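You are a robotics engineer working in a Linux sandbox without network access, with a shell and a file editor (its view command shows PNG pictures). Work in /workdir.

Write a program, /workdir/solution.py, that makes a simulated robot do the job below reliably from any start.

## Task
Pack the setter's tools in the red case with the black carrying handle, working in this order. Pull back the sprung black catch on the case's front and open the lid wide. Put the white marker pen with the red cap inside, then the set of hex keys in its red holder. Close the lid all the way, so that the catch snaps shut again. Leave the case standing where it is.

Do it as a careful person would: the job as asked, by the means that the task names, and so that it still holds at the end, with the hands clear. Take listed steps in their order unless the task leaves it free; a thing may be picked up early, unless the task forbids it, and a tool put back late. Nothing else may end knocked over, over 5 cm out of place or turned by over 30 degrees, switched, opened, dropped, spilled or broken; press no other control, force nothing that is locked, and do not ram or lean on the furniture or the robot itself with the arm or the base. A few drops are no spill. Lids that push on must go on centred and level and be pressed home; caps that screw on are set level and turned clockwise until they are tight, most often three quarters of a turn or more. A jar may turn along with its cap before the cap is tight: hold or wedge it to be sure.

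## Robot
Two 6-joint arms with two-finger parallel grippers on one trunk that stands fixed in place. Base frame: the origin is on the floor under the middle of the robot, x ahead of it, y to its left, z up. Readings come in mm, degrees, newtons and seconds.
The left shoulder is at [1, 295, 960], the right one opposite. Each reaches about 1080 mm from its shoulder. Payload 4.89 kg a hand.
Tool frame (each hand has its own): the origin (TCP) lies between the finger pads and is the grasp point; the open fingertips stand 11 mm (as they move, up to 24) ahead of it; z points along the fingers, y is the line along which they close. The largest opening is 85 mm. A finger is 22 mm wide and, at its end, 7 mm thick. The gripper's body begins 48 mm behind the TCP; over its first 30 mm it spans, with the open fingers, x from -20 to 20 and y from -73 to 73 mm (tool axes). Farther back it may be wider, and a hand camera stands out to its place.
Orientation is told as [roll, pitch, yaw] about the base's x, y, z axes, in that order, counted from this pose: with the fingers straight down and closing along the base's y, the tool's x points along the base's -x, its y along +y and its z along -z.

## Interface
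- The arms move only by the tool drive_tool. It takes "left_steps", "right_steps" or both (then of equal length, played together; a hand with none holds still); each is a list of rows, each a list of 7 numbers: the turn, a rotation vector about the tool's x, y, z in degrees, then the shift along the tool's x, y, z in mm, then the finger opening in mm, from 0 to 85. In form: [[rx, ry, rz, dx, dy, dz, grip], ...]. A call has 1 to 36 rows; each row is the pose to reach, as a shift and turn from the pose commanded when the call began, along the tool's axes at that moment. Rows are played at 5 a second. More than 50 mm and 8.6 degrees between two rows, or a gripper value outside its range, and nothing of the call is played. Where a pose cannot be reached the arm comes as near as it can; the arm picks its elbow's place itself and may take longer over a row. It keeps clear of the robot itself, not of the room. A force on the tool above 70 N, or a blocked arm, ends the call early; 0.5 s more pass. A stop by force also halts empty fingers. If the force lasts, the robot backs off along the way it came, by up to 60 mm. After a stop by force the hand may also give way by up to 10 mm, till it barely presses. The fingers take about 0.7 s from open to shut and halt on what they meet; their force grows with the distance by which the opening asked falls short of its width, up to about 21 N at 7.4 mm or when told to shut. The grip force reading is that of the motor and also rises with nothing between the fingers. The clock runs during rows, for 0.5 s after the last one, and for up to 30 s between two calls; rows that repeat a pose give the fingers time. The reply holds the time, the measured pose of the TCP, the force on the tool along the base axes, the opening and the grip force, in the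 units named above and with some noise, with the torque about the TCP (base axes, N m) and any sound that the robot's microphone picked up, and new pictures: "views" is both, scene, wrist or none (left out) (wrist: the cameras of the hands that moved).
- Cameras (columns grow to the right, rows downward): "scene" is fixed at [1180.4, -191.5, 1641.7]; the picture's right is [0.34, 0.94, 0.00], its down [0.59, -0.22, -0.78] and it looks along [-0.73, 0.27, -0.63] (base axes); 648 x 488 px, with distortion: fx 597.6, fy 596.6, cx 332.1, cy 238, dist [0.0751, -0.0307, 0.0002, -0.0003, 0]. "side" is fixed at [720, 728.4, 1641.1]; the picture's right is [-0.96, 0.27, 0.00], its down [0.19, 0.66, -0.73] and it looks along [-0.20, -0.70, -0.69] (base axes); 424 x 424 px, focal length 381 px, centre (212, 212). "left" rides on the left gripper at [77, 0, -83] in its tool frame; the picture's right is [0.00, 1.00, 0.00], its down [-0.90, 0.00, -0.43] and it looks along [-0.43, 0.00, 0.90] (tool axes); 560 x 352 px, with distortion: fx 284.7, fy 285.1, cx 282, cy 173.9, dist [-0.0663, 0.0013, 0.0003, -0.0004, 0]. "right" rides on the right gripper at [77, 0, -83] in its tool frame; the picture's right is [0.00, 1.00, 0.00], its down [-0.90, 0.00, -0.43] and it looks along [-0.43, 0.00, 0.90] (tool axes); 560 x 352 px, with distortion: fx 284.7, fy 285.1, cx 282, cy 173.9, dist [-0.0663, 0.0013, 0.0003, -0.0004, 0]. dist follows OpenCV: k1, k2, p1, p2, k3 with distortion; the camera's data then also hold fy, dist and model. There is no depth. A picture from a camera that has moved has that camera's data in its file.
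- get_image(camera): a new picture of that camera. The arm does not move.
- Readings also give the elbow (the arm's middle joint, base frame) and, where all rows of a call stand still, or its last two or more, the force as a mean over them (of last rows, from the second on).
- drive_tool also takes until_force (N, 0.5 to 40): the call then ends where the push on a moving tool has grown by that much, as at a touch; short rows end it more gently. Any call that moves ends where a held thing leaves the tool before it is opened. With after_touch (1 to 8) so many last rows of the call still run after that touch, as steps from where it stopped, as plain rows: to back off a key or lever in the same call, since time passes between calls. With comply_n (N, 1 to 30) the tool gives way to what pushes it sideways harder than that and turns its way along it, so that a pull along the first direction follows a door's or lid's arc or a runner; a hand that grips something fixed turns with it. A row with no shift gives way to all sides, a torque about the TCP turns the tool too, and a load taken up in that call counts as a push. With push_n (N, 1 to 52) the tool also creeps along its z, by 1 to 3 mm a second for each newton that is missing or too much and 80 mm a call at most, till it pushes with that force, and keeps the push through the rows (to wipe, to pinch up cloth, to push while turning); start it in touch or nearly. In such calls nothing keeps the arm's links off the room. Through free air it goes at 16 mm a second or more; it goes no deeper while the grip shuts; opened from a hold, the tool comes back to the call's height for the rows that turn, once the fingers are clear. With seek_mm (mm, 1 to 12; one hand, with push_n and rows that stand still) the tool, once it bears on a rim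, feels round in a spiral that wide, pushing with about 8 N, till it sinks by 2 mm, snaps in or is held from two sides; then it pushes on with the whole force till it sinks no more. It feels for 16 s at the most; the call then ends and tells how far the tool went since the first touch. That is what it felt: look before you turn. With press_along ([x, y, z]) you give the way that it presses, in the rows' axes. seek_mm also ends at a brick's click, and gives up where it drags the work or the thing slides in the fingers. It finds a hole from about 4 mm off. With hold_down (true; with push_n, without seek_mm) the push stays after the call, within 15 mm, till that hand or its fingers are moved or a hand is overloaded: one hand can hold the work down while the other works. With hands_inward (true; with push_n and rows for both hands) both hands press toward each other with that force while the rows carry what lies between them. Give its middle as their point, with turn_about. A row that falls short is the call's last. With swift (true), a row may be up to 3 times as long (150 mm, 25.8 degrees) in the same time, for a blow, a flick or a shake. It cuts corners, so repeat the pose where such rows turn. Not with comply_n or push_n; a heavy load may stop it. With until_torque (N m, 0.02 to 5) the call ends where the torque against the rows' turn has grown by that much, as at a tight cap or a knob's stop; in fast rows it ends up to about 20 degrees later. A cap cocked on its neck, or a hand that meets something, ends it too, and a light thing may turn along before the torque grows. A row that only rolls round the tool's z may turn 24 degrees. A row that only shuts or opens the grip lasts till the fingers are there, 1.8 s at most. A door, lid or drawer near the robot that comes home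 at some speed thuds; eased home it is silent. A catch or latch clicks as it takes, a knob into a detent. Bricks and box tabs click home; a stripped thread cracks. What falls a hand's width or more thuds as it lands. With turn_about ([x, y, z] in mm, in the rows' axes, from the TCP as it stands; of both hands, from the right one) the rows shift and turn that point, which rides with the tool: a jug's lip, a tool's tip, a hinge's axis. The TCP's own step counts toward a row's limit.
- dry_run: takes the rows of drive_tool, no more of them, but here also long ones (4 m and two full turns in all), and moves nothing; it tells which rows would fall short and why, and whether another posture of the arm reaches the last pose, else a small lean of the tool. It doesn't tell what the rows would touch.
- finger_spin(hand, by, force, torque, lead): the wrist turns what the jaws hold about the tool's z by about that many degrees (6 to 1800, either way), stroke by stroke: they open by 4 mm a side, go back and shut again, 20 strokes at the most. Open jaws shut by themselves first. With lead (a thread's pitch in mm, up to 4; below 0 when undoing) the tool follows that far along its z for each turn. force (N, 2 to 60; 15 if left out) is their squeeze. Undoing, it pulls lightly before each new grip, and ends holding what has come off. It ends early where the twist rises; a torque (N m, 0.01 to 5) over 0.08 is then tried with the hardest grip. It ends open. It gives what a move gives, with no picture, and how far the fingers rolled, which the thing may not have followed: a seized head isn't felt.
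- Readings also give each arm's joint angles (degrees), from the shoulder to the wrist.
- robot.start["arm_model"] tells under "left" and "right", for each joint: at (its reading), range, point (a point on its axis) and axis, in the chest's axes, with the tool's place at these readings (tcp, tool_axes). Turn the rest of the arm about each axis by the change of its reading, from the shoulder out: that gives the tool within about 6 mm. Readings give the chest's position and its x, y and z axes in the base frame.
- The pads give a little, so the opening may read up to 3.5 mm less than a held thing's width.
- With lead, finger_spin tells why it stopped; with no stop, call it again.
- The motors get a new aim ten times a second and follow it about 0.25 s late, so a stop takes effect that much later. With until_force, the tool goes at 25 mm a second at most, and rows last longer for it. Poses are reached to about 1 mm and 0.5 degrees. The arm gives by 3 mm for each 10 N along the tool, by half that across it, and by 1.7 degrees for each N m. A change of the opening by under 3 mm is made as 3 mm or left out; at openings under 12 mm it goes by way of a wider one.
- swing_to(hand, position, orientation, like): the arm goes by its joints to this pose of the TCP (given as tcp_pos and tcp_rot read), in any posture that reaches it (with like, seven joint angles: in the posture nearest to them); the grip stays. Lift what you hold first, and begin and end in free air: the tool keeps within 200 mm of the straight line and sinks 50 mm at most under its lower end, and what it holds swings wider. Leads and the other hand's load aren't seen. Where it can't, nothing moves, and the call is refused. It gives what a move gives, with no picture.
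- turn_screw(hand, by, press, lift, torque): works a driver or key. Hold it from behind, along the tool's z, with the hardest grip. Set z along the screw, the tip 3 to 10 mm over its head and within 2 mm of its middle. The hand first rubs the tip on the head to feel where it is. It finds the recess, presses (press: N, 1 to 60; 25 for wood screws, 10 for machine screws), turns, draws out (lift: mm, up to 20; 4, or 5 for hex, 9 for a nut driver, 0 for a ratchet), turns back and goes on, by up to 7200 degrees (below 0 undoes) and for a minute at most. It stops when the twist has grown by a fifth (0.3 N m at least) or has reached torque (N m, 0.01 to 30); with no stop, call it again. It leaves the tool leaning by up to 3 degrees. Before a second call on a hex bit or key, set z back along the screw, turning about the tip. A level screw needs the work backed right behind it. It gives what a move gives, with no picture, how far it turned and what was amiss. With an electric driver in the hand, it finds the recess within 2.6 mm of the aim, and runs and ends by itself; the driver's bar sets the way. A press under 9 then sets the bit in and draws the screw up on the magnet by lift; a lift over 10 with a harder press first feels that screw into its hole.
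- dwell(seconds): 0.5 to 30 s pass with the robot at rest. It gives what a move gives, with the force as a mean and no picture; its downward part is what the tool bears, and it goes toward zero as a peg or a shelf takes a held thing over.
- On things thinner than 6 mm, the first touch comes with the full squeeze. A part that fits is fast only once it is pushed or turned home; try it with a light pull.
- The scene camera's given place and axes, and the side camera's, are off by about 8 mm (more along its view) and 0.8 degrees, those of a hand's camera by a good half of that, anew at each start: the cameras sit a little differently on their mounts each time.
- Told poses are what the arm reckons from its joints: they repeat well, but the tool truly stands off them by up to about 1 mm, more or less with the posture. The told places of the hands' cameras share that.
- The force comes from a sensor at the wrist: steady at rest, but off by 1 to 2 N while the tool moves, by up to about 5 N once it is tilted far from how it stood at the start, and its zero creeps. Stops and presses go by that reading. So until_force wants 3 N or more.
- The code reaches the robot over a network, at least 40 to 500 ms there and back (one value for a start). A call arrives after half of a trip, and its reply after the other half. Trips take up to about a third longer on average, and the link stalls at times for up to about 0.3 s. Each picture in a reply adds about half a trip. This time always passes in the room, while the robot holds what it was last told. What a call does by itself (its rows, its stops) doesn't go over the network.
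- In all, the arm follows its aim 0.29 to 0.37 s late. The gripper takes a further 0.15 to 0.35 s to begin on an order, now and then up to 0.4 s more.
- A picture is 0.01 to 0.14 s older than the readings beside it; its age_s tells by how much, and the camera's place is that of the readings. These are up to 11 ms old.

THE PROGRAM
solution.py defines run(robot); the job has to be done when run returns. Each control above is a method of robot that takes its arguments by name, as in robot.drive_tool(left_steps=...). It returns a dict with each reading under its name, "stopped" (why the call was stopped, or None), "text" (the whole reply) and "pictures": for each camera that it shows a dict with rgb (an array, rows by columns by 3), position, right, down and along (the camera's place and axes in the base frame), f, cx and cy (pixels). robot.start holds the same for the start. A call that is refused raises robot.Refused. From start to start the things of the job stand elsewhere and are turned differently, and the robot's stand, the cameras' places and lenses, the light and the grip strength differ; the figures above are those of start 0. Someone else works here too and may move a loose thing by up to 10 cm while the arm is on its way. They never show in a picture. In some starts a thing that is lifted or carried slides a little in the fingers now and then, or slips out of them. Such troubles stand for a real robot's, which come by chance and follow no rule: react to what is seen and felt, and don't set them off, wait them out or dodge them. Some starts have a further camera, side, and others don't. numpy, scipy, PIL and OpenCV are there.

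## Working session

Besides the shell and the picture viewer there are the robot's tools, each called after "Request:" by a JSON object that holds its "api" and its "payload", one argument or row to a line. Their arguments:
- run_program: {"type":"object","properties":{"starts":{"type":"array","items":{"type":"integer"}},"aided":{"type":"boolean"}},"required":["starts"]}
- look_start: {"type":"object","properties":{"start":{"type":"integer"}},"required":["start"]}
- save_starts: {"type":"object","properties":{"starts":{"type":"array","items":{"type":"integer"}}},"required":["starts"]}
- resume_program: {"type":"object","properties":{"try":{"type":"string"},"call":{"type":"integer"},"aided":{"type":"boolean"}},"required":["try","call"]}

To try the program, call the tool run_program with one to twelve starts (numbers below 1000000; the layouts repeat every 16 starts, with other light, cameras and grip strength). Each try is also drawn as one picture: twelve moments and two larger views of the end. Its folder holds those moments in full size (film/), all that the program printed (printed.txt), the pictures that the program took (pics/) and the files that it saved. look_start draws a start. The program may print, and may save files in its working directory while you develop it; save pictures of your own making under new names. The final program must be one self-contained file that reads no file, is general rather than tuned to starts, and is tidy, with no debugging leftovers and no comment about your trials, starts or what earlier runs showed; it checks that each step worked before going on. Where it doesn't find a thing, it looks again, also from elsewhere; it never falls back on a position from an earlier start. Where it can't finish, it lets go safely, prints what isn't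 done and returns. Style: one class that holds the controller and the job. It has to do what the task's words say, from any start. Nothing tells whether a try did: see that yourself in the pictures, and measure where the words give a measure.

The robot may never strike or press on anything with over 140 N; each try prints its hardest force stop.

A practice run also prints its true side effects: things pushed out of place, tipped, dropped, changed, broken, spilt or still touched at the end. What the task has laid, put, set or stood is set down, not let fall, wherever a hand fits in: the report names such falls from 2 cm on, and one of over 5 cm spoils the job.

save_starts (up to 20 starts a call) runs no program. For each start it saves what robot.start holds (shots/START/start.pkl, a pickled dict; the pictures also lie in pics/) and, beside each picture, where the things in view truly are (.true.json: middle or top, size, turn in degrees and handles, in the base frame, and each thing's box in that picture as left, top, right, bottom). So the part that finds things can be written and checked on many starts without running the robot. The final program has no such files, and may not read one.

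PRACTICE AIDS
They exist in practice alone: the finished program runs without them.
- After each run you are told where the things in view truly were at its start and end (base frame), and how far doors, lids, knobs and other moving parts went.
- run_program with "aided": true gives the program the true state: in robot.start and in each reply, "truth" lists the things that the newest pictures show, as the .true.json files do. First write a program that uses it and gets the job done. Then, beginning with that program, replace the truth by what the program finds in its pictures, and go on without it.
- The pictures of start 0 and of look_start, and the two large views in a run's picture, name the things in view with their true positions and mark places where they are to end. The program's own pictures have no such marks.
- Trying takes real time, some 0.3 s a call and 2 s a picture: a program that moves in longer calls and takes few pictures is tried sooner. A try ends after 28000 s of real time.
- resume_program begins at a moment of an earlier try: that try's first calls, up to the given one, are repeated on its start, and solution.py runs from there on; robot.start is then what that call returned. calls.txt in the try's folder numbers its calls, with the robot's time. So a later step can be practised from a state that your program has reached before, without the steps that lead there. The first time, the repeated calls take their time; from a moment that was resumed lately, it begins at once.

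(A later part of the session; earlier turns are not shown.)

```bash
cd /workdir; sed -n 520,920p dev/main.py
```

```text
    def play(self, hand, poses, **options):
        """Drives through poses, one to a row, and returns the last reply."""
        for first in range(0, len(poses), 36):
            chunk, origin = poses[first:first + 36], np.linalg.inv(self.aim[hand])
            rows = [[*Rotation.from_matrix(step[:3, :3]).as_rotvec(degrees=True).tolist(), *step[:3, 3].tolist(),
                     float(self.opening[hand])] for step in origin @ np.array(chunk)]
            reply = self.robot.drive_tool(**{hand + "_steps": rows}, **options)
            self.readings.update(reply)
            self.clicked |= "click" in reply["text"]
            self.aim[hand] = self.tcp(hand) if reply["stopped"] else chunk[-1]
            if reply["stopped"]:
                break
        return reply

    def follow(self, hand, poses):
        """Drives through poses that nothing should hinder."""
        stopped = self.play(hand, poses + poses[-1:])["stopped"]
        self.check_hold(hand)
        if stopped or apart(self.tcp(hand), poses[-1])[0] > 15:
            raise RuntimeError(f"the {hand} hand did not get through: {stopped or 'it fell short'}")

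    def move(self, hand, *goals, stride=40):
        """Goes in straight lines through free air."""
        self.aim[hand] = self.tcp(hand)
        stride = min(stride, 28) if self.held else stride
        self.follow(hand, [step for start, end in zip((self.aim[hand],) + goals, goals)
                           for step in steps_between(start, end, stride, ease=True)])

    def feel(self, hand, goal, force=5):
        """Creeps to a pose, stopping at a touch, and tells how far it still was."""
        self.aim[hand] = self.tcp(hand)
        self.play(hand, steps_between(self.aim[hand], goal, 5) + [goal], until_force=force)
        self.check_hold(hand)
        return apart(self.tcp(hand), goal)[0]

    def set_opening(self, hand, opening):
        """Opens or shuts the fingers where they are and tells the opening they came to."""
        self.opening[hand] = opening
        self.play(hand, [self.aim[hand]] * 3)
        return self.readings[hand + "_opening"]

    def check_hold(self, hand):
        held = self.held
        if held and held["hand"] == hand and (self.readings[hand + "_opening"] < held["width"] - 8
                                              or "left the tool" in (self.readings["stopped"] or "")):
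            self.held = None
            self.dropped[held["item"]["name"]] = self.tcp(hand)[:3, 3]
            raise RuntimeError(f"the {held['item']['name']} slipped out of the fingers")

    def travel(self, hand, goal):
        """Goes to a pose by the lowest route that keeps clear of the case and the carton."""
        start, frame = self.tcp(hand), level_frame(self.case)
        low = min(start[2, 3], goal[2, 3]) < self.case[2] + 60
        routes = [] if low and np.linalg.norm(start[:2, 3] - goal[:2, 3]) > 60 else [[goal]]
        for height in self.case[2] + np.array([130, 190, 260]):
            up, over = (self.within_reach(hand, shifted(end, z=max(height - end[2, 3], 0))) for end in (start, goal))
            routes.append([up, over, goal])
            for ahead in (110, 190):
                via = hand_pose(apply(frame, (-ahead, SIDES[hand] * 130, height - self.case[2])),
                                yaw=(hand_angles(start)[2] + hand_angles(goal)[2]) / 2)
                routes.append([up, self.within_reach(hand, via), over, goal])
        ends = min(self.clearance(hand, start), self.clearance(hand, goal)) - 2
        rooms = []
        for route in routes:
            rooms.append(min(self.clearance(hand, step)
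                             for a, b in zip([start] + route, route) for step in steps_between(a, b, 25)))
            if rooms[-1] >= min(20, ends):
                break
        if max(rooms) < min(6, ends):
            raise RuntimeError(f"no clear way for the {hand} hand")
        route = routes[np.argmax(rooms)]
        self.move(hand, *(b for a, b in zip([start] + route, route[:-1]) if max(apart(a, b)) > 0.1), goal)

    def park(self, hand):
        """Takes a hand to its own side of the bench, from where its camera overlooks that side."""
        self.travel(hand, self.lookout(hand))

    def lookout(self, hand, ahead=-100, aside=350, turn=0):
        x, y, z = self.case[:3]
        return self.within_reach(hand, hand_pose((x + ahead, y / 2 + SIDES[hand] * aside, z + 250), yaw=SIDES[hand] * turn))

    # Reach and clearance

    def posture(self, hand, goal):
        """Joint angles and joint places that put the TCP at a pose, or None if that is out of easy reach."""
        model = self.robot.start["arm_model"][hand]
        chest, home = np.eye(4), np.eye(4)
        chest[:3] = np.transpose([*self.readings["chest axes"], self.readings["chest position"]])
        home[:3] = np.transpose([*model["tool_axes"], model["tcp"]])
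        change = np.zeros(len(model["at"]))
        for _ in range(40):
            link, places, axes = chest, [], []
            for point, axis, angle in zip(model["point"], model["axis"], change):
                places.append(apply(link, point))
                axes.append(link[:3, :3] @ axis)
                link = link @ turned(point, axis, angle)
            tcp = link @ home
            error = np.append((goal[:3, 3] - tcp[:3, 3]) / 300, cv2.Rodrigues(goal[:3, :3] @ tcp[:3, :3].T)[0])
            if np.linalg.norm(error) < 0.003:
                angles, limits = model["at"] + change, np.array(model["range"])
                angles[-1] = (angles[-1] + 180) % 360 - 180
                inside = np.minimum(angles - limits[:, 0], limits[:, 1] - angles) >= 12
                return (angles, np.array(places)) if (inside | (limits[:, 0] == limits[:, 1])).all() else None
            slopes = np.vstack([np.cross(axes, tcp[:3, 3] - places).T / 300, np.transpose(axes)])
            step = np.degrees(slopes.T @ np.linalg.solve(slopes @ slopes.T + 0.002 * np.eye(6), error))
            change += step / max(1, np.abs(step).max() / 20)
        return None

    def within_reach(self, hand, goal):
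        """The pose, leaned about the TCP toward the shoulder as little as makes it reachable."""
        outward = goal[:2, 3] - self.robot.start["arm_model"][hand]["point"][0][:2]
        axis = np.array([outward[1], -outward[0], 0]) / np.linalg.norm(outward)
        for lean in range(0, 46, 3):
            leaned = turned(goal[:3, 3], axis, lean) @ goal
            if self.posture(hand, leaned):
                return leaned
        return goal

    def obstacles(self):
        frame = level_frame(self.case)
        lid = frame @ lid_turn(self.case[4])
        (x0, y0, z0), (x1, y1, z1) = BODY
        walls = [((x0, y0, z0), (x0 + WALL, y1, z1)), ((x1 - WALL, y0, z0), (x1, y1, z1)),
                 ((x0, y0, z0), (x1, y0 + WALL, z1)), ((x0, y1 - WALL, z0), (x1, y1, z1))]
        boxes = [(frame, wall) for wall in walls] + [(lid, box) for box in (LID, *LID_FITTINGS)]
        boxes += [(frame @ place, box) for place, box in self.packed.values()]
        if self.carton is not None:
            boxes.append((level_frame(self.carton), (CARTON[0], (*CARTON[1][:2], -15))))
        return boxes

    def gaps(self, points):
        """How far points are from the nearest obstacle."""
        gaps = [box_distance(*box, points) for box in self.obstacles()]
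        return np.min(gaps + [self.clutter.query(points)[0] - 1] if self.clutter else gaps, axis=0)

    def hand_clearances(self, tcps, opening, carried=None):
        """For each pose, the gap between the obstacles and the hand with what it carries."""
        balls = hand_balls(opening)
        if carried:
            low, high = carried["box"]
            radius = min(high[1:])
            line = itertools.product(np.linspace(low[0] + radius - 3, high[0] - radius + 3, 9),
                                     (low[1] + radius, high[1] - radius), (0,))
            balls = np.vstack([balls, [(*centre, radius) for centre in apply(carried["seat"], list(line))]])
        tcps = np.asarray(tcps)
        centres = balls[:, :3] @ tcps[:, :3, :3].transpose(0, 2, 1) + tcps[:, None, :3, 3]
        return (self.gaps(centres) - balls[:, 3]).min(1)

    def arm_clearance(self, hand, tcp):
        """The gap between the obstacles and the forearm and wrist; far below zero where a pose is out of reach."""
        posture = self.posture(hand, tcp)
        if posture is None:
            return -1000.0
        elbow, first, second = posture[1][3:6]
        points = np.vstack([np.linspace(elbow, first, 10), np.linspace(first, second, 4)])
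        return self.gaps(points).min() - 46

    def clearance(self, hand, tcp):
        carried = self.held if self.held and self.held["hand"] == hand else None
        opening = carried["width"] if carried else self.opening[hand]
        return min(self.hand_clearances([tcp], opening, carried)[0], self.arm_clearance(hand, tcp))

    # Seeing

    def picture(self, hand):
        """A picture from a hand that has come to rest."""
        return self.play(hand, [self.aim[hand]] * 2, views="wrist")["pictures"][hand]

    def look(self, hand):
        view = make_view(self.picture(hand), self.gains[hand], self.tcp(hand) @ self.mount[hand])
        self.check_hold(hand)
        opening = self.readings[hand + "_opening"]
        view["free"] = ~cover(view, [(apply(self.tcp(hand), finger_points(side, opening)), 0) for side in (-1, 1)], 4)
        return view

    def room_views(self):
        """New views from the cameras that stand in the room."""
        return [make_view(self.robot.get_image(camera=name)["pictures"][name], self.gains[name])
                for name in self.gains if name not in SIDES]

    def calibrate(self, hand):
        """Finds how a hand's camera sits on its mount from pictures of its side of the bench."""
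        pictures, tcps = [], []
        for place in (-170, 270, 35), (-170, 440, -35), (-60, 350, 0), (-220, 350, 0), (-100, 450, 0), (-100, 350, 0):
            self.travel(hand, self.lookout(hand, *place))
            pictures.append(self.picture(hand))
            tcps.append(self.tcp(hand))
            if len(pictures) < 3:
                continue
            # The fingers stay dark in the brightest of all pictures, while the background changes.
            brightest = np.max([picture["rgb"] for picture in pictures], axis=0)
            view, opening = make_view({**pictures[0], "rgb": brightest}, self.gains[hand], CAMERA), self.readings[hand + "_opening"]
            view["free"] = ~cover(view, [(finger_points(side, opening), 0) for side in (-1, 1)], 15)
            self.mount[hand], agreement = fit_mount(view, opening, pictures, tcps)
            if agreement > 0.7:
                return
        raise RuntimeError(f"the {hand} camera does not show the fingers")

    def spot_case(self, views):
        """Takes the largest red thing in the views for the case and finds roughly where it stands."""
        guesses = []
        for view in views:
            count, _, stats, centres = cv2.connectedComponentsWithStats(np.uint8(view["red"] > 0.4))
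            if count > 1:
                blob = 1 + np.argmax(stats[1:, cv2.CC_STAT_AREA])
                ray = np.append((centres[blob] - view["centre"]) / view["focal"], 1)
                depth = view["focal"][0] * np.sqrt(4 * LID[1][0] * LID[1][1] / stats[blob, cv2.CC_STAT_AREA])
                for scale, yaw in itertools.product(np.arange(0.8, 1.3, 0.06), range(-75, 90, 25)):
                    x, y, z = apply(view["pose"], ray * depth * scale)
                    guesses.append((x, y, z - LID[1][2] / 2, yaw, 0))
        if not guesses:
            return False
        self.case, overlap = fit_area(views, "red", case_parts, guesses, (20, 20, 20, 12, 0))
        self.case[3] = (self.case[3] + 90) % 180 - 90
        return overlap > 0.25

    def measure_case(self, view, lid_angles=None, search=True):
        """Updates the case's state from a hand's view, if the view bears it out."""
        view, state = dict(view), self.case
        if self.held:
            carried = apply(self.tcp(self.held["hand"]) @ self.held["seat"], corners(self.held["box"]))
            view["free"] = view["free"] & ~cover(view, [(carried, 4)])
        height_known = self.carton is not None
        if search:
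            guesses = [(state[0] + x, state[1] + y, state[2], state[3] + yaw, lid)
                       for x, y, yaw in itertools.product((0, -60, 60), (0, -60, 60), (0, -20, 20))
                       for lid in lid_angles or state[4:]]
            state = fit_area([view], "red", case_parts, guesses, (12, 12, 0 if height_known else 12, 6, 0))[0]
        lid_free = lid_angles or 0 < state[4] < LID_OPEN
        spread = (10, 10, 0.001 if height_known else 10, 5 if search or state[4] == 0 else 0.001,
                  3 if lid_free else 0.001)
        state, agreement = fit_edges(view, "red edge", case_parts, state, spread, (14, 8, 5, 3, 3))
        if agreement > 0.55:
            self.case = state if lid_free else np.append(state[:4], self.case[4])
        return agreement > 0.55

    def overview(self, hand, back=0, turn=0):
        """A pose from which a hand's camera has the whole case above the fingers."""
        goal = level_frame(self.case) @ hand_pose((-90 - back, 0, 250 + back), pitch=-15, yaw=turn)
        return self.within_reach(hand, goal)

    def survey_case(self, hand):
        """Looks at the case from above until it is measured from where it should be; returns that view."""
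        for back, turn in (0, 0), (0, 0), (40, 25), (0, 0), (40, -25), (0, 0):
            self.travel(hand, self.overview(hand, back, turn))
            before, view = level_frame(self.case), self.look(hand)
            if self.measure_case(view, (0, LID_OPEN)):
                self.case[4] = LID_OPEN if self.case[4] > 90 else 0 if self.case[4] < 10 else self.case[4]
                distance, angle = apart(before, level_frame(self.case))
                if distance < 40 and angle < 15:
                    return view
        raise RuntimeError("the case cannot be made out")

    def measure_carton(self, views):
        """Finds the carton that the case stands on."""
        views = [{**view, "free": view["free"] & ~cover(view, case_parts(self.case), 3)} for view in views]
        guesses = [(*self.case[:3] + (x, y, 0), yaw)
                   for x, y, yaw in itertools.product((-70, 0, 70), (-70, 0, 70), (-30, 0, 30))]
        self.carton = fit_area(views, "brown", carton_parts, guesses, (20, 20, 0, 10))[0]

    def look_inside(self, hand):
        """A view from straight above the open case."""
        self.opening[hand] = WIDE
        self.survey_case(hand)
        self.travel(hand, self.within_reach(hand, level_frame(self.case) @ hand_pose((10, 0, 190))))
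        return self.look(hand)

    def support(self, level):
        """For a level that a tool may lie on: its height, and a test for how far inside it points are."""
        case, carton = level_frame(self.case), level_frame(self.carton)
        height, depth = {
            "bench": (CARTON[0][2], lambda points: ground_distance(carton, CARTON, points)),
            "carton": (0, lambda points: np.minimum(ground_distance(case, BODY, points),
                                                    -ground_distance(carton, CARTON, points))),
            "case": (WALL, lambda points: -ground_distance(case, BODY, points) - 8),
            "rim": (BODY[1][2] - 7, lambda points: 45 - np.abs(ground_distance(case, BODY, points))),
        }[level]
        return self.case[2] + height, depth

    def showing(self, level, view):
        """The view without the pixels in which a level is hidden."""
        body, lid = case_parts(self.case)
        if level == "case":
            shown = cover(view, [(body[0][1::2], 0)])
        else:
            hiding = {"bench": [body, lid, *carton_parts(self.carton)], "carton": [body, lid], "rim": []}[level]
            shown = ~cover(view, hiding, 2) if level != "bench" else ~cover(view, hiding)
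        return {**view, "free": view["free"] & shown}

    def find_item(self, view, item, levels, centre, radius):
        """The likeliest sighting of a tool within a radius, or None."""
        fallen, sightings = item["name"] in self.dropped, []
        # A tool that is propped up looks longer or shorter than one that lies flat.
        for stretch in (1, 0.88, 1.12, 0.77) if fallen else (1,):
            for level, way in itertools.product(levels, item["ways"] if fallen else item["ways"][:1]):
                (floor, depth), probes = self.support(level), contrast_probes(way["look"], stretch)
                for place in scan_look(self.showing(level, view), probes, np.append(centre[:2], floor + way["face"]),
                                       radius, lambda points: depth(points) > 0):
                    face, rank = settle_look([view], probes, level_frame(place), (2, 2, 0, 0, 3))
                    sightings.append({"frame": shifted(face, z=way["height"] / 2 - way["face"]), "rank": rank,
                                      "face": pose((0, 0, way["face"] - way["height"] / 2)), "stretch": stretch,
                                      "box": item_box(item, way), "probes": contrast_probes(way["look"]),
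                                      "level": level})
            if any(seen["rank"] > 1.3 for seen in sightings):
                break
        return max((seen for seen in sightings if seen["rank"] > 0.8), key=lambda seen: seen["rank"], default=None)

    def track_item(self, view, item, seen):
        """A sighting brought up to date from a nearer view, or None."""
        face, rank = settle_look([view], seen["probes"], seen["frame"] @ seen["face"], (2, 2, 0, 0, 3))
        if rank > 1.2:
            return {**seen, "frame": face @ np.linalg.inv(seen["face"])}
        return self.find_item(view, item, [seen["level"]], seen["frame"][:3, 3], 130)

    def ring_views(self, hand, middle):
        """Views of a point from five places round it."""
        height = max(middle[2] + 170, self.case[2] + 130)
        circle = [(40 * np.cos(turn), 40 * np.sin(turn), 0) for turn in np.radians(range(0, 360, 72))]

        def ring(shift):
            return [self.within_reach(hand, hand_pose(np.add(shift, spot) + (*middle[:2], height))) for spot in circle]

        def merit(shift):
            sight = np.array([np.linspace(middle, apply(tcp, CAMERA[:3, 3]), 24)[2:] for tcp in ring(shift)])
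            return (5 * min(15, *(self.clearance(hand, tcp) for tcp in ring(shift)))
                    + 25 * (self.gaps(sight).min(1) > 4).sum() - 0.1 * np.linalg.norm(shift))

        views, self.opening[hand] = [], WIDE
        self.park(*set(SIDES) - {hand})
        for tcp in ring(max(itertools.product((40, 0, -50), (0, -60, 60, -120, 120), (0, 60)), key=merit)):
            self.travel(hand, tcp)
            views.append(self.look(hand))
        return views

    def inspect_item(self, item, rough):
        """Measures how a fallen tool truly lies and what stands near it; None if it is not there after all."""
        middle, level = rough["frame"][:3, 3], rough["level"]
        views = self.ring_views(self.hand_for(item, rough), middle)
        for view in views:
            seen = self.find_item(view, item, [level], middle, 70)
            if seen:
                break
        else:
            return None
        eye, reach = view["pose"][:3, 3], seen["box"][1][0] * seen["stretch"]
        ends = apply(seen["frame"] @ seen["face"], [(-reach, 0, 0), (reach, 0, 0)])

        def face_through(rises):
            """The face whose ends are raised along the view's rays to them."""
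            back, front = ends + (eye - ends) * (np.array(rises) / (eye - ends)[:, 2])[:, None]
            x, y, z = front - back
            return pose((back + front) / 2, 0, *np.degrees([-np.arctan2(z, np.hypot(x, y)), np.arctan2(y, x)]))

        guesses = map(face_through, itertools.product(range(-64, 113, 8), repeat=2))
        face = max(guesses, key=lambda guess: sum(match_look(view, seen["probes"], guess)[0] for view in views))
        face, rank = settle_look(views, seen["probes"], face, (2, 2, 4, 4, 3))
        frame, floor = face @ np.linalg.inv(seen["face"]), self.support(level)[0]
        flat = pose((*frame[:2, 3], floor + seen["box"][1][2]), yaw=heading(frame))
        if level != "rim" and apart(frame, flat)[0] < 6 and apart(frame, flat)[1] < 7:
            frame = settle_look(views, seen["probes"], flat @ seen["face"], (2, 2, 0, 0, 3))[0] @ np.linalg.inv(seen["face"])
        if rank < 0.7 or self.gaps(apply(frame, [(x, 0, 0) for x in (-30, 0, 30)])).max() < 3:
            return None
        if level == "bench":
            tops = standing_points(views, (*frame[:2, 3], floor))
            tops = tops[box_distance(frame, seen["box"], tops) > 7]
            columns = [(x, y, z) for x, y, top in tops for z in np.arange(top, floor, -5)]
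            self.clutter = KDTree(columns) if columns else None
        return {**seen, "frame": frame}

    def search_item(self, item):
        """Looks for a tool from more and more places."""
        own, self.clutter = item["side"], None
        other, = set(SIDES) - {own}
        places = [(own, (-100, 350)), (own, None), (own, (40, 270)), (own, (-230, 270)), (own, (-40, 560)),
                  (other, (-100, 350)), (other, (-230, 270)), (other, (40, 270))]
        fallen = item["name"] in self.dropped
        if fallen and np.linalg.norm(self.dropped[item["name"]][:2] - self.case[:2]) < 150:
            places.insert(0, places.pop(1))

        def sightings():
            for hand, place in places:
                self.park(*set(SIDES) - {hand})
                if place:
                    self.travel(hand, self.lookout(hand, *place))
                    view, levels = self.look(hand), ["bench", "carton"]
                else:
                    view, levels = self.look_inside(hand), ["bench", "carton", "case"]
                yield self.find_item(view, item, levels + ["rim"] * fallen, self.tcp(hand)[:3, 3] + (60, 0, 0), 330)
            for view in self.room_views():
                yield self.find_item(view, item, ["bench", "carton"], self.case, 700)

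        for seen in filter(None, sightings()):
            seen = self.inspect_item(item, seen) if fallen or self.misses else seen
            if seen:
                return seen
        self.dropped[item["name"]] = self.case[:3]
        raise RuntimeError(f"the {item['name']} is nowhere to be seen")

    def measure_seat(self, view):
        """Updates how the carried tool sits between the fingers, where it may slide and swivel, if it is seen."""
```

```bash
cd /workdir; sed -n 920,1340p dev/main.py
```

```text
        """Updates how the carried tool sits between the fingers, where it may slide and swivel, if it is seen."""
        held, tcp = self.held, self.tcp(self.held["hand"])
        face = held["face"]

        def seat(slip):
            return pose((slip[0], 0, slip[1])) @ turned((0, 0, 12), (0, 1, 0), slip[2]) @ held["seat"]

        def score(slip):
            return (match_look(view, held["probes"], tcp @ seat(slip) @ face)[0]
                    - np.abs(slip) @ (0.002, 0.008, 0.004))

        guesses = itertools.product(range(-24, 25, 6), (0, 5), range(-24, 25, 8))
        slip = climb(score, max(guesses, key=score), (3, 2, 4), 3)[0]
        seen = match_look(view, held["probes"], tcp @ seat(slip) @ face)[1] > 0.4
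        if seen:
            held["seat"] = seat(slip)
        return seen

    # The lid

    def catch_pose(self, catch, lid, pitch):
        """The TCP with the catch's lip between the fingertips, for given angles of catch, lid and hand."""
        lip = apply(lid_turn(lid) @ turned(CATCH_PIVOT, (0, 1, 0), catch), CATCH_LIP)
        return level_frame(self.case) @ hand_pose(lip, pitch=pitch) @ pose(np.negative(LIP_IN_HAND))

    def choose_lid_hand(self):
        """The hand that reaches the open lid best, and the pitch at which it does; the other one is parked."""
        for pitch in np.arange(-37, CATCH_PITCH - 6, -6):
            bends = {}
            for hand in SIDES:
                shut, wide = (self.posture(hand, backed(self.catch_pose(*angles), 20))
                              for angles in ((0, 0, CATCH_PITCH), (0, LID_OPEN, pitch)))
                if shut and wide and self.posture(hand, self.catch_pose(0, LID_OPEN, pitch)):
                    bends[hand] = wide[0][3]
            if bends:
                hand = max(bends, key=bends.get)
                self.park(*set(SIDES) - {hand})
                return hand, pitch
        raise RuntimeError("the lid is out of reach")

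    def pinch_catch(self, hand, lid, pitch):
        """Aims from close by, takes the catch by its sides and returns an opening that lets it swivel."""
        self.opening[hand] = WIDE
        for _ in range(3):
            self.travel(hand, backed(self.catch_pose(0, lid, pitch), 45))
            before = self.catch_pose(0, lid, pitch)
            if not self.measure_case(self.look(hand), search=False):
                raise RuntimeError("the case is not where it was")
            if apart(before, self.catch_pose(0, lid, pitch))[0] < 8:
                break
        self.case[4] = lid
        goal = self.catch_pose(0, lid, pitch)
        self.opening[hand] = CATCH_WIDTH + 22
        self.move(hand, backed(goal, 20), stride=10)
        if self.feel(hand, goal, 4) > 4:
            raise RuntimeError("the fingers met something before the catch")
        width = self.set_opening(hand, 0)
        if abs(width - CATCH_WIDTH) > 3:
            raise RuntimeError(f"the fingers shut to {width:.0f} mm, not on the catch")
        # The squeeze is full at 7.4 mm short of the width and falls off evenly; it eases by 3 mm or not at all.
        squeeze = self.readings[hand + "_grip_force"]
        return width - np.clip(7.4 * 18 / squeeze, 3, 4.2) if squeeze > 19 else 0

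    def swing_lid(self, hand, stages):
        """Leads the pinched catch through stages of (catch angle, lid angle, hand pitch)."""
        angles = [step for a, b in zip(stages, stages[1:])
                  for step in np.linspace(a, b, 1 + int(np.ceil(np.abs(np.subtract(a, b)).max() / 3)))[1:]]
        self.follow(hand, [self.catch_pose(*step) for step in angles])
        if abs(self.readings[hand + "_opening"] - CATCH_WIDTH) > 3:
            raise RuntimeError("the catch slipped out of the fingers")
        self.case[4] = stages[-1][1]

    def release_catch(self, hand):
        self.set_opening(hand, CATCH_WIDTH + 22)
        self.move(hand, backed(self.tcp(hand), 45), stride=15)
        self.opening[hand] = WIDE

    def open_lid(self):
        """Pulls the catch back and carries the lid by it till it leans on its stop."""
        hand, pitch = self.choose_lid_hand()
        self.survey_case(hand)
        if self.case[4] == LID_OPEN:
            return
        light = self.pinch_catch(hand, 0, CATCH_PITCH)
        pulled, ajar = (CATCH_FREE, 0, CATCH_PITCH + CATCH_FREE), (0, 18, CATCH_PITCH + 18)
        lifted = CATCH_FREE, 6, CATCH_PITCH + CATCH_FREE + 6
        self.swing_lid(hand, [(0, 0, CATCH_PITCH), pulled])
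        self.swing_lid(hand, [pulled, lifted, ajar])
        standing = self.case.copy()
        if not self.measure_case(self.look(hand), search=False) or abs(self.case[4] - ajar[1]) > 8:
            self.case = standing
            self.swing_lid(hand, [ajar, lifted, pulled])
            raise RuntimeError("the lid did not come free of the case")
        self.case = standing
        self.set_opening(hand, light)
        self.swing_lid(hand, [ajar, (0, LID_OPEN - 3, pitch)])
        self.case[4] = LID_OPEN
        self.release_catch(hand)
        self.survey_case(hand)
        if self.case[4] != LID_OPEN:
            raise RuntimeError("the lid did not stay open")

    def close_lid(self):
        """Lowers the lid by its catch and lets the catch snap in."""
        hand, pitch = self.choose_lid_hand()
        self.survey_case(hand)
        self.clicked = False
        if self.case[4] > 0:
            self.set_opening(hand, self.pinch_catch(hand, LID_OPEN, pitch))
            # The catch turns with the hand as far as its stop; from there on it swivels between the pads.
            self.swing_lid(hand, [(0, LID_OPEN, pitch), (CATCH_WIDE, LID_OPEN - CATCH_WIDE, pitch),
                                  (CATCH_WIDE, 0, CATCH_PITCH + 5)])
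            self.release_catch(hand)
        if not (self.is_shut(hand) and self.clicked):
            self.press_lid(hand)
            if not self.is_shut(hand):
                raise RuntimeError("the lid does not go all the way down")

    def is_shut(self, hand):
        """Whether, seen from the front, the lid lies on the body."""
        self.opening[hand] = WIDE
        self.travel(hand, backed(self.catch_pose(0, 0, CATCH_PITCH), 45))
        if not self.measure_case(self.look(hand), (0,), search=False):
            raise RuntimeError("the shut case cannot be made out")
        gap, self.case[4] = self.case[4], 0
        return gap < 1.2

    def press_lid(self, hand):
        """Presses on the lid between the catch and the handle."""
        touch = self.within_reach(hand, level_frame(self.case) @ hand_pose((-42, 0, LID[1][2] + tip_reach(15))))
        self.opening[hand] = 15
        self.travel(hand, backed(touch, 45))
        self.feel(hand, backed(touch, -8), 15)
        self.move(hand, backed(touch, 45))

    # The tools

    def hand_for(self, item, seen):
        if seen["level"] != "bench":
            return item["side"]
        return "left" if seen["frame"][1, 3] > self.carton[1] else "right"

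    def plan_grasp(self, item, seen):
        """The pose and opening that take a tool across its middle with the most room, or None."""
        hand, frame, (_, half) = self.hand_for(item, seen), seen["frame"], seen["box"]
        width, wanted = 2 * half[1], item["grips"][self.misses // 2 % 3]
        flips = {flip: abs((heading(frame) + flip + 180) % 360 - 180) for flip in (0, 180)}
        slope = np.degrees(np.arcsin(frame[2, 0]))

        def cost(choice):
            flip, roll, pitch, along, slack = choice
            return (0.4 * abs(roll) + 0.3 * abs(pitch) + 0.3 * abs(along - wanted) + 0.02 * flips[flip] - 0.2 * slack
                    + 0.2 * max(abs(pitch - slope * np.cos(np.radians(flip))) - 30, 0))

        def comfort(room):
            return min(room, 10) + 0.3 * min(room, 25)

        best, plan = -np.inf, None
        for choice in sorted(itertools.product([flip for flip in flips if flips[flip] < 135],
                                               (0, -8, 8, -16, 16, -24, 24), (0, -12, 12, -25, 25),
                                               item["grips"], (22, 10)), key=cost):
            if comfort(np.inf) - cost(choice) <= best:
                break
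            flip, roll, pitch, along, slack = choice
            grip = hand_pose((along, 0, 0), roll, pitch, flip)
            tcp = frame @ backed(grip, (lowest_tip(grip, width, width + slack) + half[2] - item["tips"]) / grip[2, 2])
            room = self.hand_clearances([backed(tcp, back) for back in (0, 12, *range(25, 200, 25))], width + slack).min()
            if room > 2 and comfort(room) - cost(choice) > best and self.hand_clearances([tcp], width)[0] > 0 and all(
                    self.arm_clearance(hand, backed(tcp, back)) > 5 for back in (0, 70, 140)):
                best, plan = comfort(room) - cost(choice), (tcp, width + slack)
        return plan

    def plan_nudge(self, item, seen):
        """A stroke of the shut fingers against one end of a tool that swings it away from what it lies against."""
        hand, reach = self.hand_for(item, seen), seen["box"][1][0]
        floor, depth = self.support(seen["level"])
        ground = pose((*seen["frame"][:2, 3], floor), yaw=heading(seen["frame"]))
        best, plan = -np.inf, None
        for end, side, turn, lean in itertools.product((-1, 1), (-1, 1), (-90, 90), (0, 15, 25, 35, 45)):
            tilted = pose(roll=-side * lean) @ hand_pose(yaw=turn) @ pose((0, 0, -tip_reach(0)))
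            tilted = shifted(tilted, z=2.5 - lowest_tip(tilted, 0))
            stroke = [ground @ shifted(tilted, end * (reach + 8 + x), side * y) for x, y in ((9, 2), (-2, 2), (-40, 30))]
            descent = [backed(stroke[0], back) for back in range(0, 141, 20)]
            middle, front = apply(ground, [(-38 * end, 15 * side, 8), (-end * (reach + 38), 4 * side, 8)])
            rooms = self.hand_clearances(descent + stroke, 0)
            merit = (3 * min(rooms.min(), 4) + min(rooms[-1], 30) + min(self.gaps(front), 10) - 0.1 * lean
                     - 0.03 * abs(middle[0] - self.carton[0] + 30))
            stays = seen["level"] != "carton" or ground_distance(level_frame(self.carton), CARTON, middle) < -15
            if rooms.min() > -3 and stays and merit > best and abs(hand_angles(stroke[0])[2]) < 140 and all(
                    self.arm_clearance(hand, tcp) > 5 for tcp in (descent[-1], stroke[0], stroke[-1])):
                best, plan = merit, stroke
        return plan

    def nudge(self, item, seen):
        """Pushes a tool out to where the fingers fit round it."""
        hand, stroke = self.hand_for(item, seen), self.plan_nudge(item, seen)
        if stroke is None:
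            raise RuntimeError(f"there is no room to take the {item['name']}")
        self.opening[hand] = 0
        self.travel(hand, backed(stroke[0], 140))
        self.move(hand, backed(stroke[0], 70), stride=20)
        if self.feel(hand, stroke[0], 4) > 5:
            raise RuntimeError(f"the fingers met something beside the {item['name']}")
        for tcp in stroke[1:]:
            self.feel(hand, tcp, 4)
        free = shifted(self.tcp(hand), *(stroke[0] - stroke[1])[:3, 3] / 2)
        self.move(hand, free, backed(free, 140), stride=20)
        self.opening[hand] = WIDE

    def pick(self, item, seen):
        """Closes in on a tool, looking again on the way, and grips it."""
        hand = self.hand_for(item, seen)
        self.park(*set(SIDES) - {hand})
        for back in (140, 70, 70, 70, 70):
            plan = self.plan_grasp(item, seen)
            if plan is None:
                raise RuntimeError(f"there is no room to take the {item['name']}")
            goal, self.opening[hand] = plan
            if back < 140 and max(apart(self.tcp(hand), backed(goal, back))) < 6:
                break
            self.travel(hand, backed(goal, back))
            seen = self.track_item(self.look(hand), item, seen)
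            if not seen:
                raise RuntimeError(f"the {item['name']} is no longer where it was")
        self.misses += 1
        if self.feel(hand, backed(goal, 30)) > 8:
            raise RuntimeError(f"the fingers met something above the {item['name']}")
        if match_look(self.look(hand), seen["probes"], seen["frame"] @ seen["face"])[1] < 0.3:
            raise RuntimeError(f"the {item['name']} has been moved")
        # The fingertips feel for what the tool lies on and rise from there to their height.
        rise = lowest_tip(np.linalg.inv(seen["frame"]) @ goal, self.opening[hand]) + seen["box"][1][2]
        if self.feel(hand, backed(goal, -rise - 3)) > 8:
            raise RuntimeError(f"the fingers met something above the {item['name']}")
        goal = backed(self.tcp(hand), rise)
        self.move(hand, goal)
        width = self.set_opening(hand, 0)
        if not any(-4 < width - way["width"] < 9 for way in item["ways"]):
            raise RuntimeError(f"the fingers shut to {width:.0f} mm, not on the {item['name']}")
        lying = np.linalg.inv(goal) @ seen["frame"]
        ends = np.sign(-lying[0, 0])
        seat = (pose((lying[0, 3], 0, lying[2, 3]), pitch=np.degrees(np.arcsin(ends * lying[2, 0])))
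                @ FINGERS_DOWN @ pose(yaw=90 - 90 * ends))
        self.held = {**seen, "item": item, "hand": hand, "width": width, "seat": seat, "origin": goal}
        sits = self.measure_seat(self.look(hand)) and apart(seat, self.held["seat"])[0] < 12
        if not sits and self.misses < 3:
            self.held = None
            raise RuntimeError(f"the {item['name']} sits badly in the fingers")
        self.misses = 0

    def plan_place(self, keep_free):
        """The pose that lays the carried tool on the case's floor with the most room, and the room there."""
        held, frame = self.held, level_frame(self.case)
        hand, opening = held["hand"], held["width"] + 9
        seat = held["seat"]
        tilt = np.degrees(np.arcsin(-seat[2, 0] * np.sign(seat[0, 0])))
        plans = []
        for yaw, pitch in itertools.product(range(-70, 71, 10), {0, round(-tilt / 2), round(-tilt)}):
            turn = hand_pose(pitch=pitch, yaw=yaw)
            lowest = min(apply(turn @ seat, corners(held["box"]))[:, 2].min(),
                         lowest_tip(turn, held["width"]))
            middle = (turn @ seat)[:3, 3]
            spots = list(itertools.product(range(-24, 25, 4), range(-68, 69, 4)))
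            tcps = [frame @ shifted(turn, x - middle[0], y - middle[1], WALL - lowest) for x, y in spots]
            rooms = self.hand_clearances(tcps, opening, held)
            ranks = np.minimum(rooms, 14) + 0.05 * rooms - 0.25 * abs(pitch + tilt) - 0.02 * abs(yaw + self.case[3])
            if keep_free:
                ranks += 0.15 * SIDES[hand] * np.array(spots)[:, 1]
            plans += [(ranks[k], rooms[k], tcps[k]) for k in np.argsort(-ranks)[:4]]
        best = None
        for rank, room, tcp in sorted(plans, key=lambda plan: -plan[0]):
            if best and rank < best[0]:
                break
            leaned = self.within_reach(hand, tcp)
            arm = self.arm_clearance(hand, leaned)
            way_down = self.hand_clearances([shifted(leaned, z=z) for z in range(0, 130, 15)], opening, held)
            rank -= 0.7 * apart(tcp, leaned)[1] + max(0, min(room, 14) - min(arm, *way_down))
            room = min(arm, *way_down)
            if room > 2 and (best is None or rank > best[0]):
                best = rank, leaned
        if best is None:
            raise RuntimeError(f"there is no room in the case for the {held['item']['name']}")
        return best[1], opening

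    def lift(self):
        """Lifts the gripped tool and points it at the bench's edge, so that it cannot roll off if it drops."""
        hand, origin = self.held["hand"], self.held["origin"]
        raised = backed(origin, 70)
        square = self.within_reach(hand, hand_pose(raised[:3, 3] + (0, 0, 15)))
        if self.held["level"] != "bench":
            self.move(hand, backed(origin, 85), stride=25)
        elif all(self.clearance(hand, step) > 10 for step in steps_between(raised, square, 25)):
            self.move(hand, raised, square, stride=25)
        else:
            self.move(hand, backed(origin, 140), stride=25)

    def place(self, keep_free):
        """Lifts the gripped tool, lowers it into the case till the floor bears it, and lets go."""
        hand = self.held["hand"]
        goal, opening = self.plan_place(keep_free)
        self.lift()
        for _ in range(4):
            above = self.within_reach(hand, shifted(goal, z=BODY[1][2] + 20))
            self.travel(hand, above)
            planned = self.held["seat"], level_frame(self.case)
            view = self.look(hand)
            self.measure_seat(view)
            if not (self.measure_case(view, search=False) or self.measure_case(view)):
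                self.survey_case(hand)
                self.travel(hand, above)
            if self.case[4] != LID_OPEN:
                raise RuntimeError("the lid is not open")
            if max(*apart(planned[0], self.held["seat"]), *apart(planned[1], level_frame(self.case))) < 6:
                if self.feel(hand, shifted(goal, z=-8), 4) < 24:
                    self.held = None
                    self.set_opening(hand, opening)
                    self.move(hand, shifted(self.tcp(hand), z=3), above, stride=15)
                    return
                self.move(hand, above, stride=15)
            goal, opening = self.plan_place(keep_free)
        raise RuntimeError(f"the {self.held['item']['name']} does not go down into the case")

    def pack(self, item, keep_free):
        """Brings a tool into the case and makes sure that it lies there."""
        if self.case[4] != LID_OPEN:
            self.open_lid()
        seen, hand = self.search_item(item), item["side"]
        inside = (box_distance(level_frame(self.case), BODY, apply(seen["frame"], corners(seen["box"]))) < 3).all()
        for _ in range(0 if inside else 3):
            if not self.plan_grasp(item, seen):
                self.nudge(item, seen)
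                seen = self.search_item(item)
        if not inside or self.misses < 2 and self.plan_grasp(item, seen):
            self.pick(item, seen)
            hand = self.held["hand"]
            self.place(keep_free)
        self.clutter = None
        seen = self.find_item(self.look_inside(hand), item, ["case"], self.case, 110)
        if not seen:
            self.dropped[item["name"]] = self.case[:3]
            raise RuntimeError(f"the {item['name']} is not seen in the case")
        self.packed[item["name"]] = np.linalg.inv(level_frame(self.case)) @ seen["frame"], seen["box"]

    # The job

    def find_case(self):
        """Finds the case and its carton and calibrates both hands' cameras."""
        if self.case is None:
            pictures = self.robot.start["pictures"]
            views = [make_view(pictures[name], self.gains[name]) for name in pictures if name not in SIDES]
        else:
            views = self.room_views()
        if not self.spot_case(views) and not self.spot_case(views + [self.look(hand) for hand in SIDES]):
            raise RuntimeError("no red case is in view")
        for hand in SIDES:
            self.calibrate(hand)
        views = [self.look(hand) for hand in SIDES]
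        hand = self.choose_lid_hand()[0]
        views.append(self.survey_case(hand))
        # The height shows best from the front.
        self.travel(hand, backed(self.catch_pose(0, 0, CATCH_PITCH), 60))
        if not self.measure_case(self.look(hand), search=False):
            raise RuntimeError("the case's front cannot be made out")
        self.measure_carton(views)

    def let_go(self):
        """Sets down what is carried, opens the fingers and draws both hands back."""
        if self.held:
            hand, origin = self.held["hand"], self.held["origin"]
            try:
                self.travel(hand, backed(origin, 140))
                self.move(hand, backed(origin, 50))
            except RuntimeError as trouble:
                print(f"Cannot take it back: {trouble}.")
            if self.held:
                self.held = None
                tcp = self.tcp(hand)
                self.feel(hand, shifted(tcp, z=origin[2, 3] - tcp[2, 3] - 10), 4)
        for hand in SIDES:
            if self.opening[hand] < WIDE:
                self.set_opening(hand, min(max(self.readings[hand + "_opening"] + 10, self.opening[hand]), WIDE))
            try:
                if self.case is not None and self.tcp(hand)[2, 3] < self.case[2] + 130:
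                    self.move(hand, self.within_reach(hand, backed(self.tcp(hand), 110)), stride=20)
            except RuntimeError as trouble:
                print(f"Cannot draw back: {trouble}.")
            self.opening[hand] = WIDE

    def attempt(self, name, step, tries):
        """Repeats a step till it works, the tries are used up or the same thing keeps going wrong."""
        self.misses, troubles = 0, []
        while len(troubles) < tries and troubles[-6:] != troubles[-1:] * 6 or not troubles:
            try:
                step()
                return True
            except (RuntimeError, self.robot.Refused) as trouble:
                print(f"Trouble {name}: {trouble}.")
                troubles.append(str(trouble))
                self.let_go()
        return False

    def run(self):
        steps = [("finding the case", self.find_case, 4),
                 ("opening the lid", self.open_lid, 6),
                 ("packing the marker pen", lambda: self.pack(MARKER, keep_free=True), 16),
                 ("packing the hex key set", lambda: self.pack(HEX_KEYS, keep_free=False), 16),
                 ("closing the lid", self.close_lid, 6),
                 ("clearing the hands", lambda: [self.park(hand) for hand in SIDES], 3)]
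        for index, (name, step, tries) in enumerate(steps):
            if not self.attempt(name, step, tries):
                print("Not done: " + ", ".join(name for name, *_ in steps[index:]) + ".")
                return
        print("Done: both tools are in the case and its catch is shut.")


def run(robot):
    Packer(robot).run()
```

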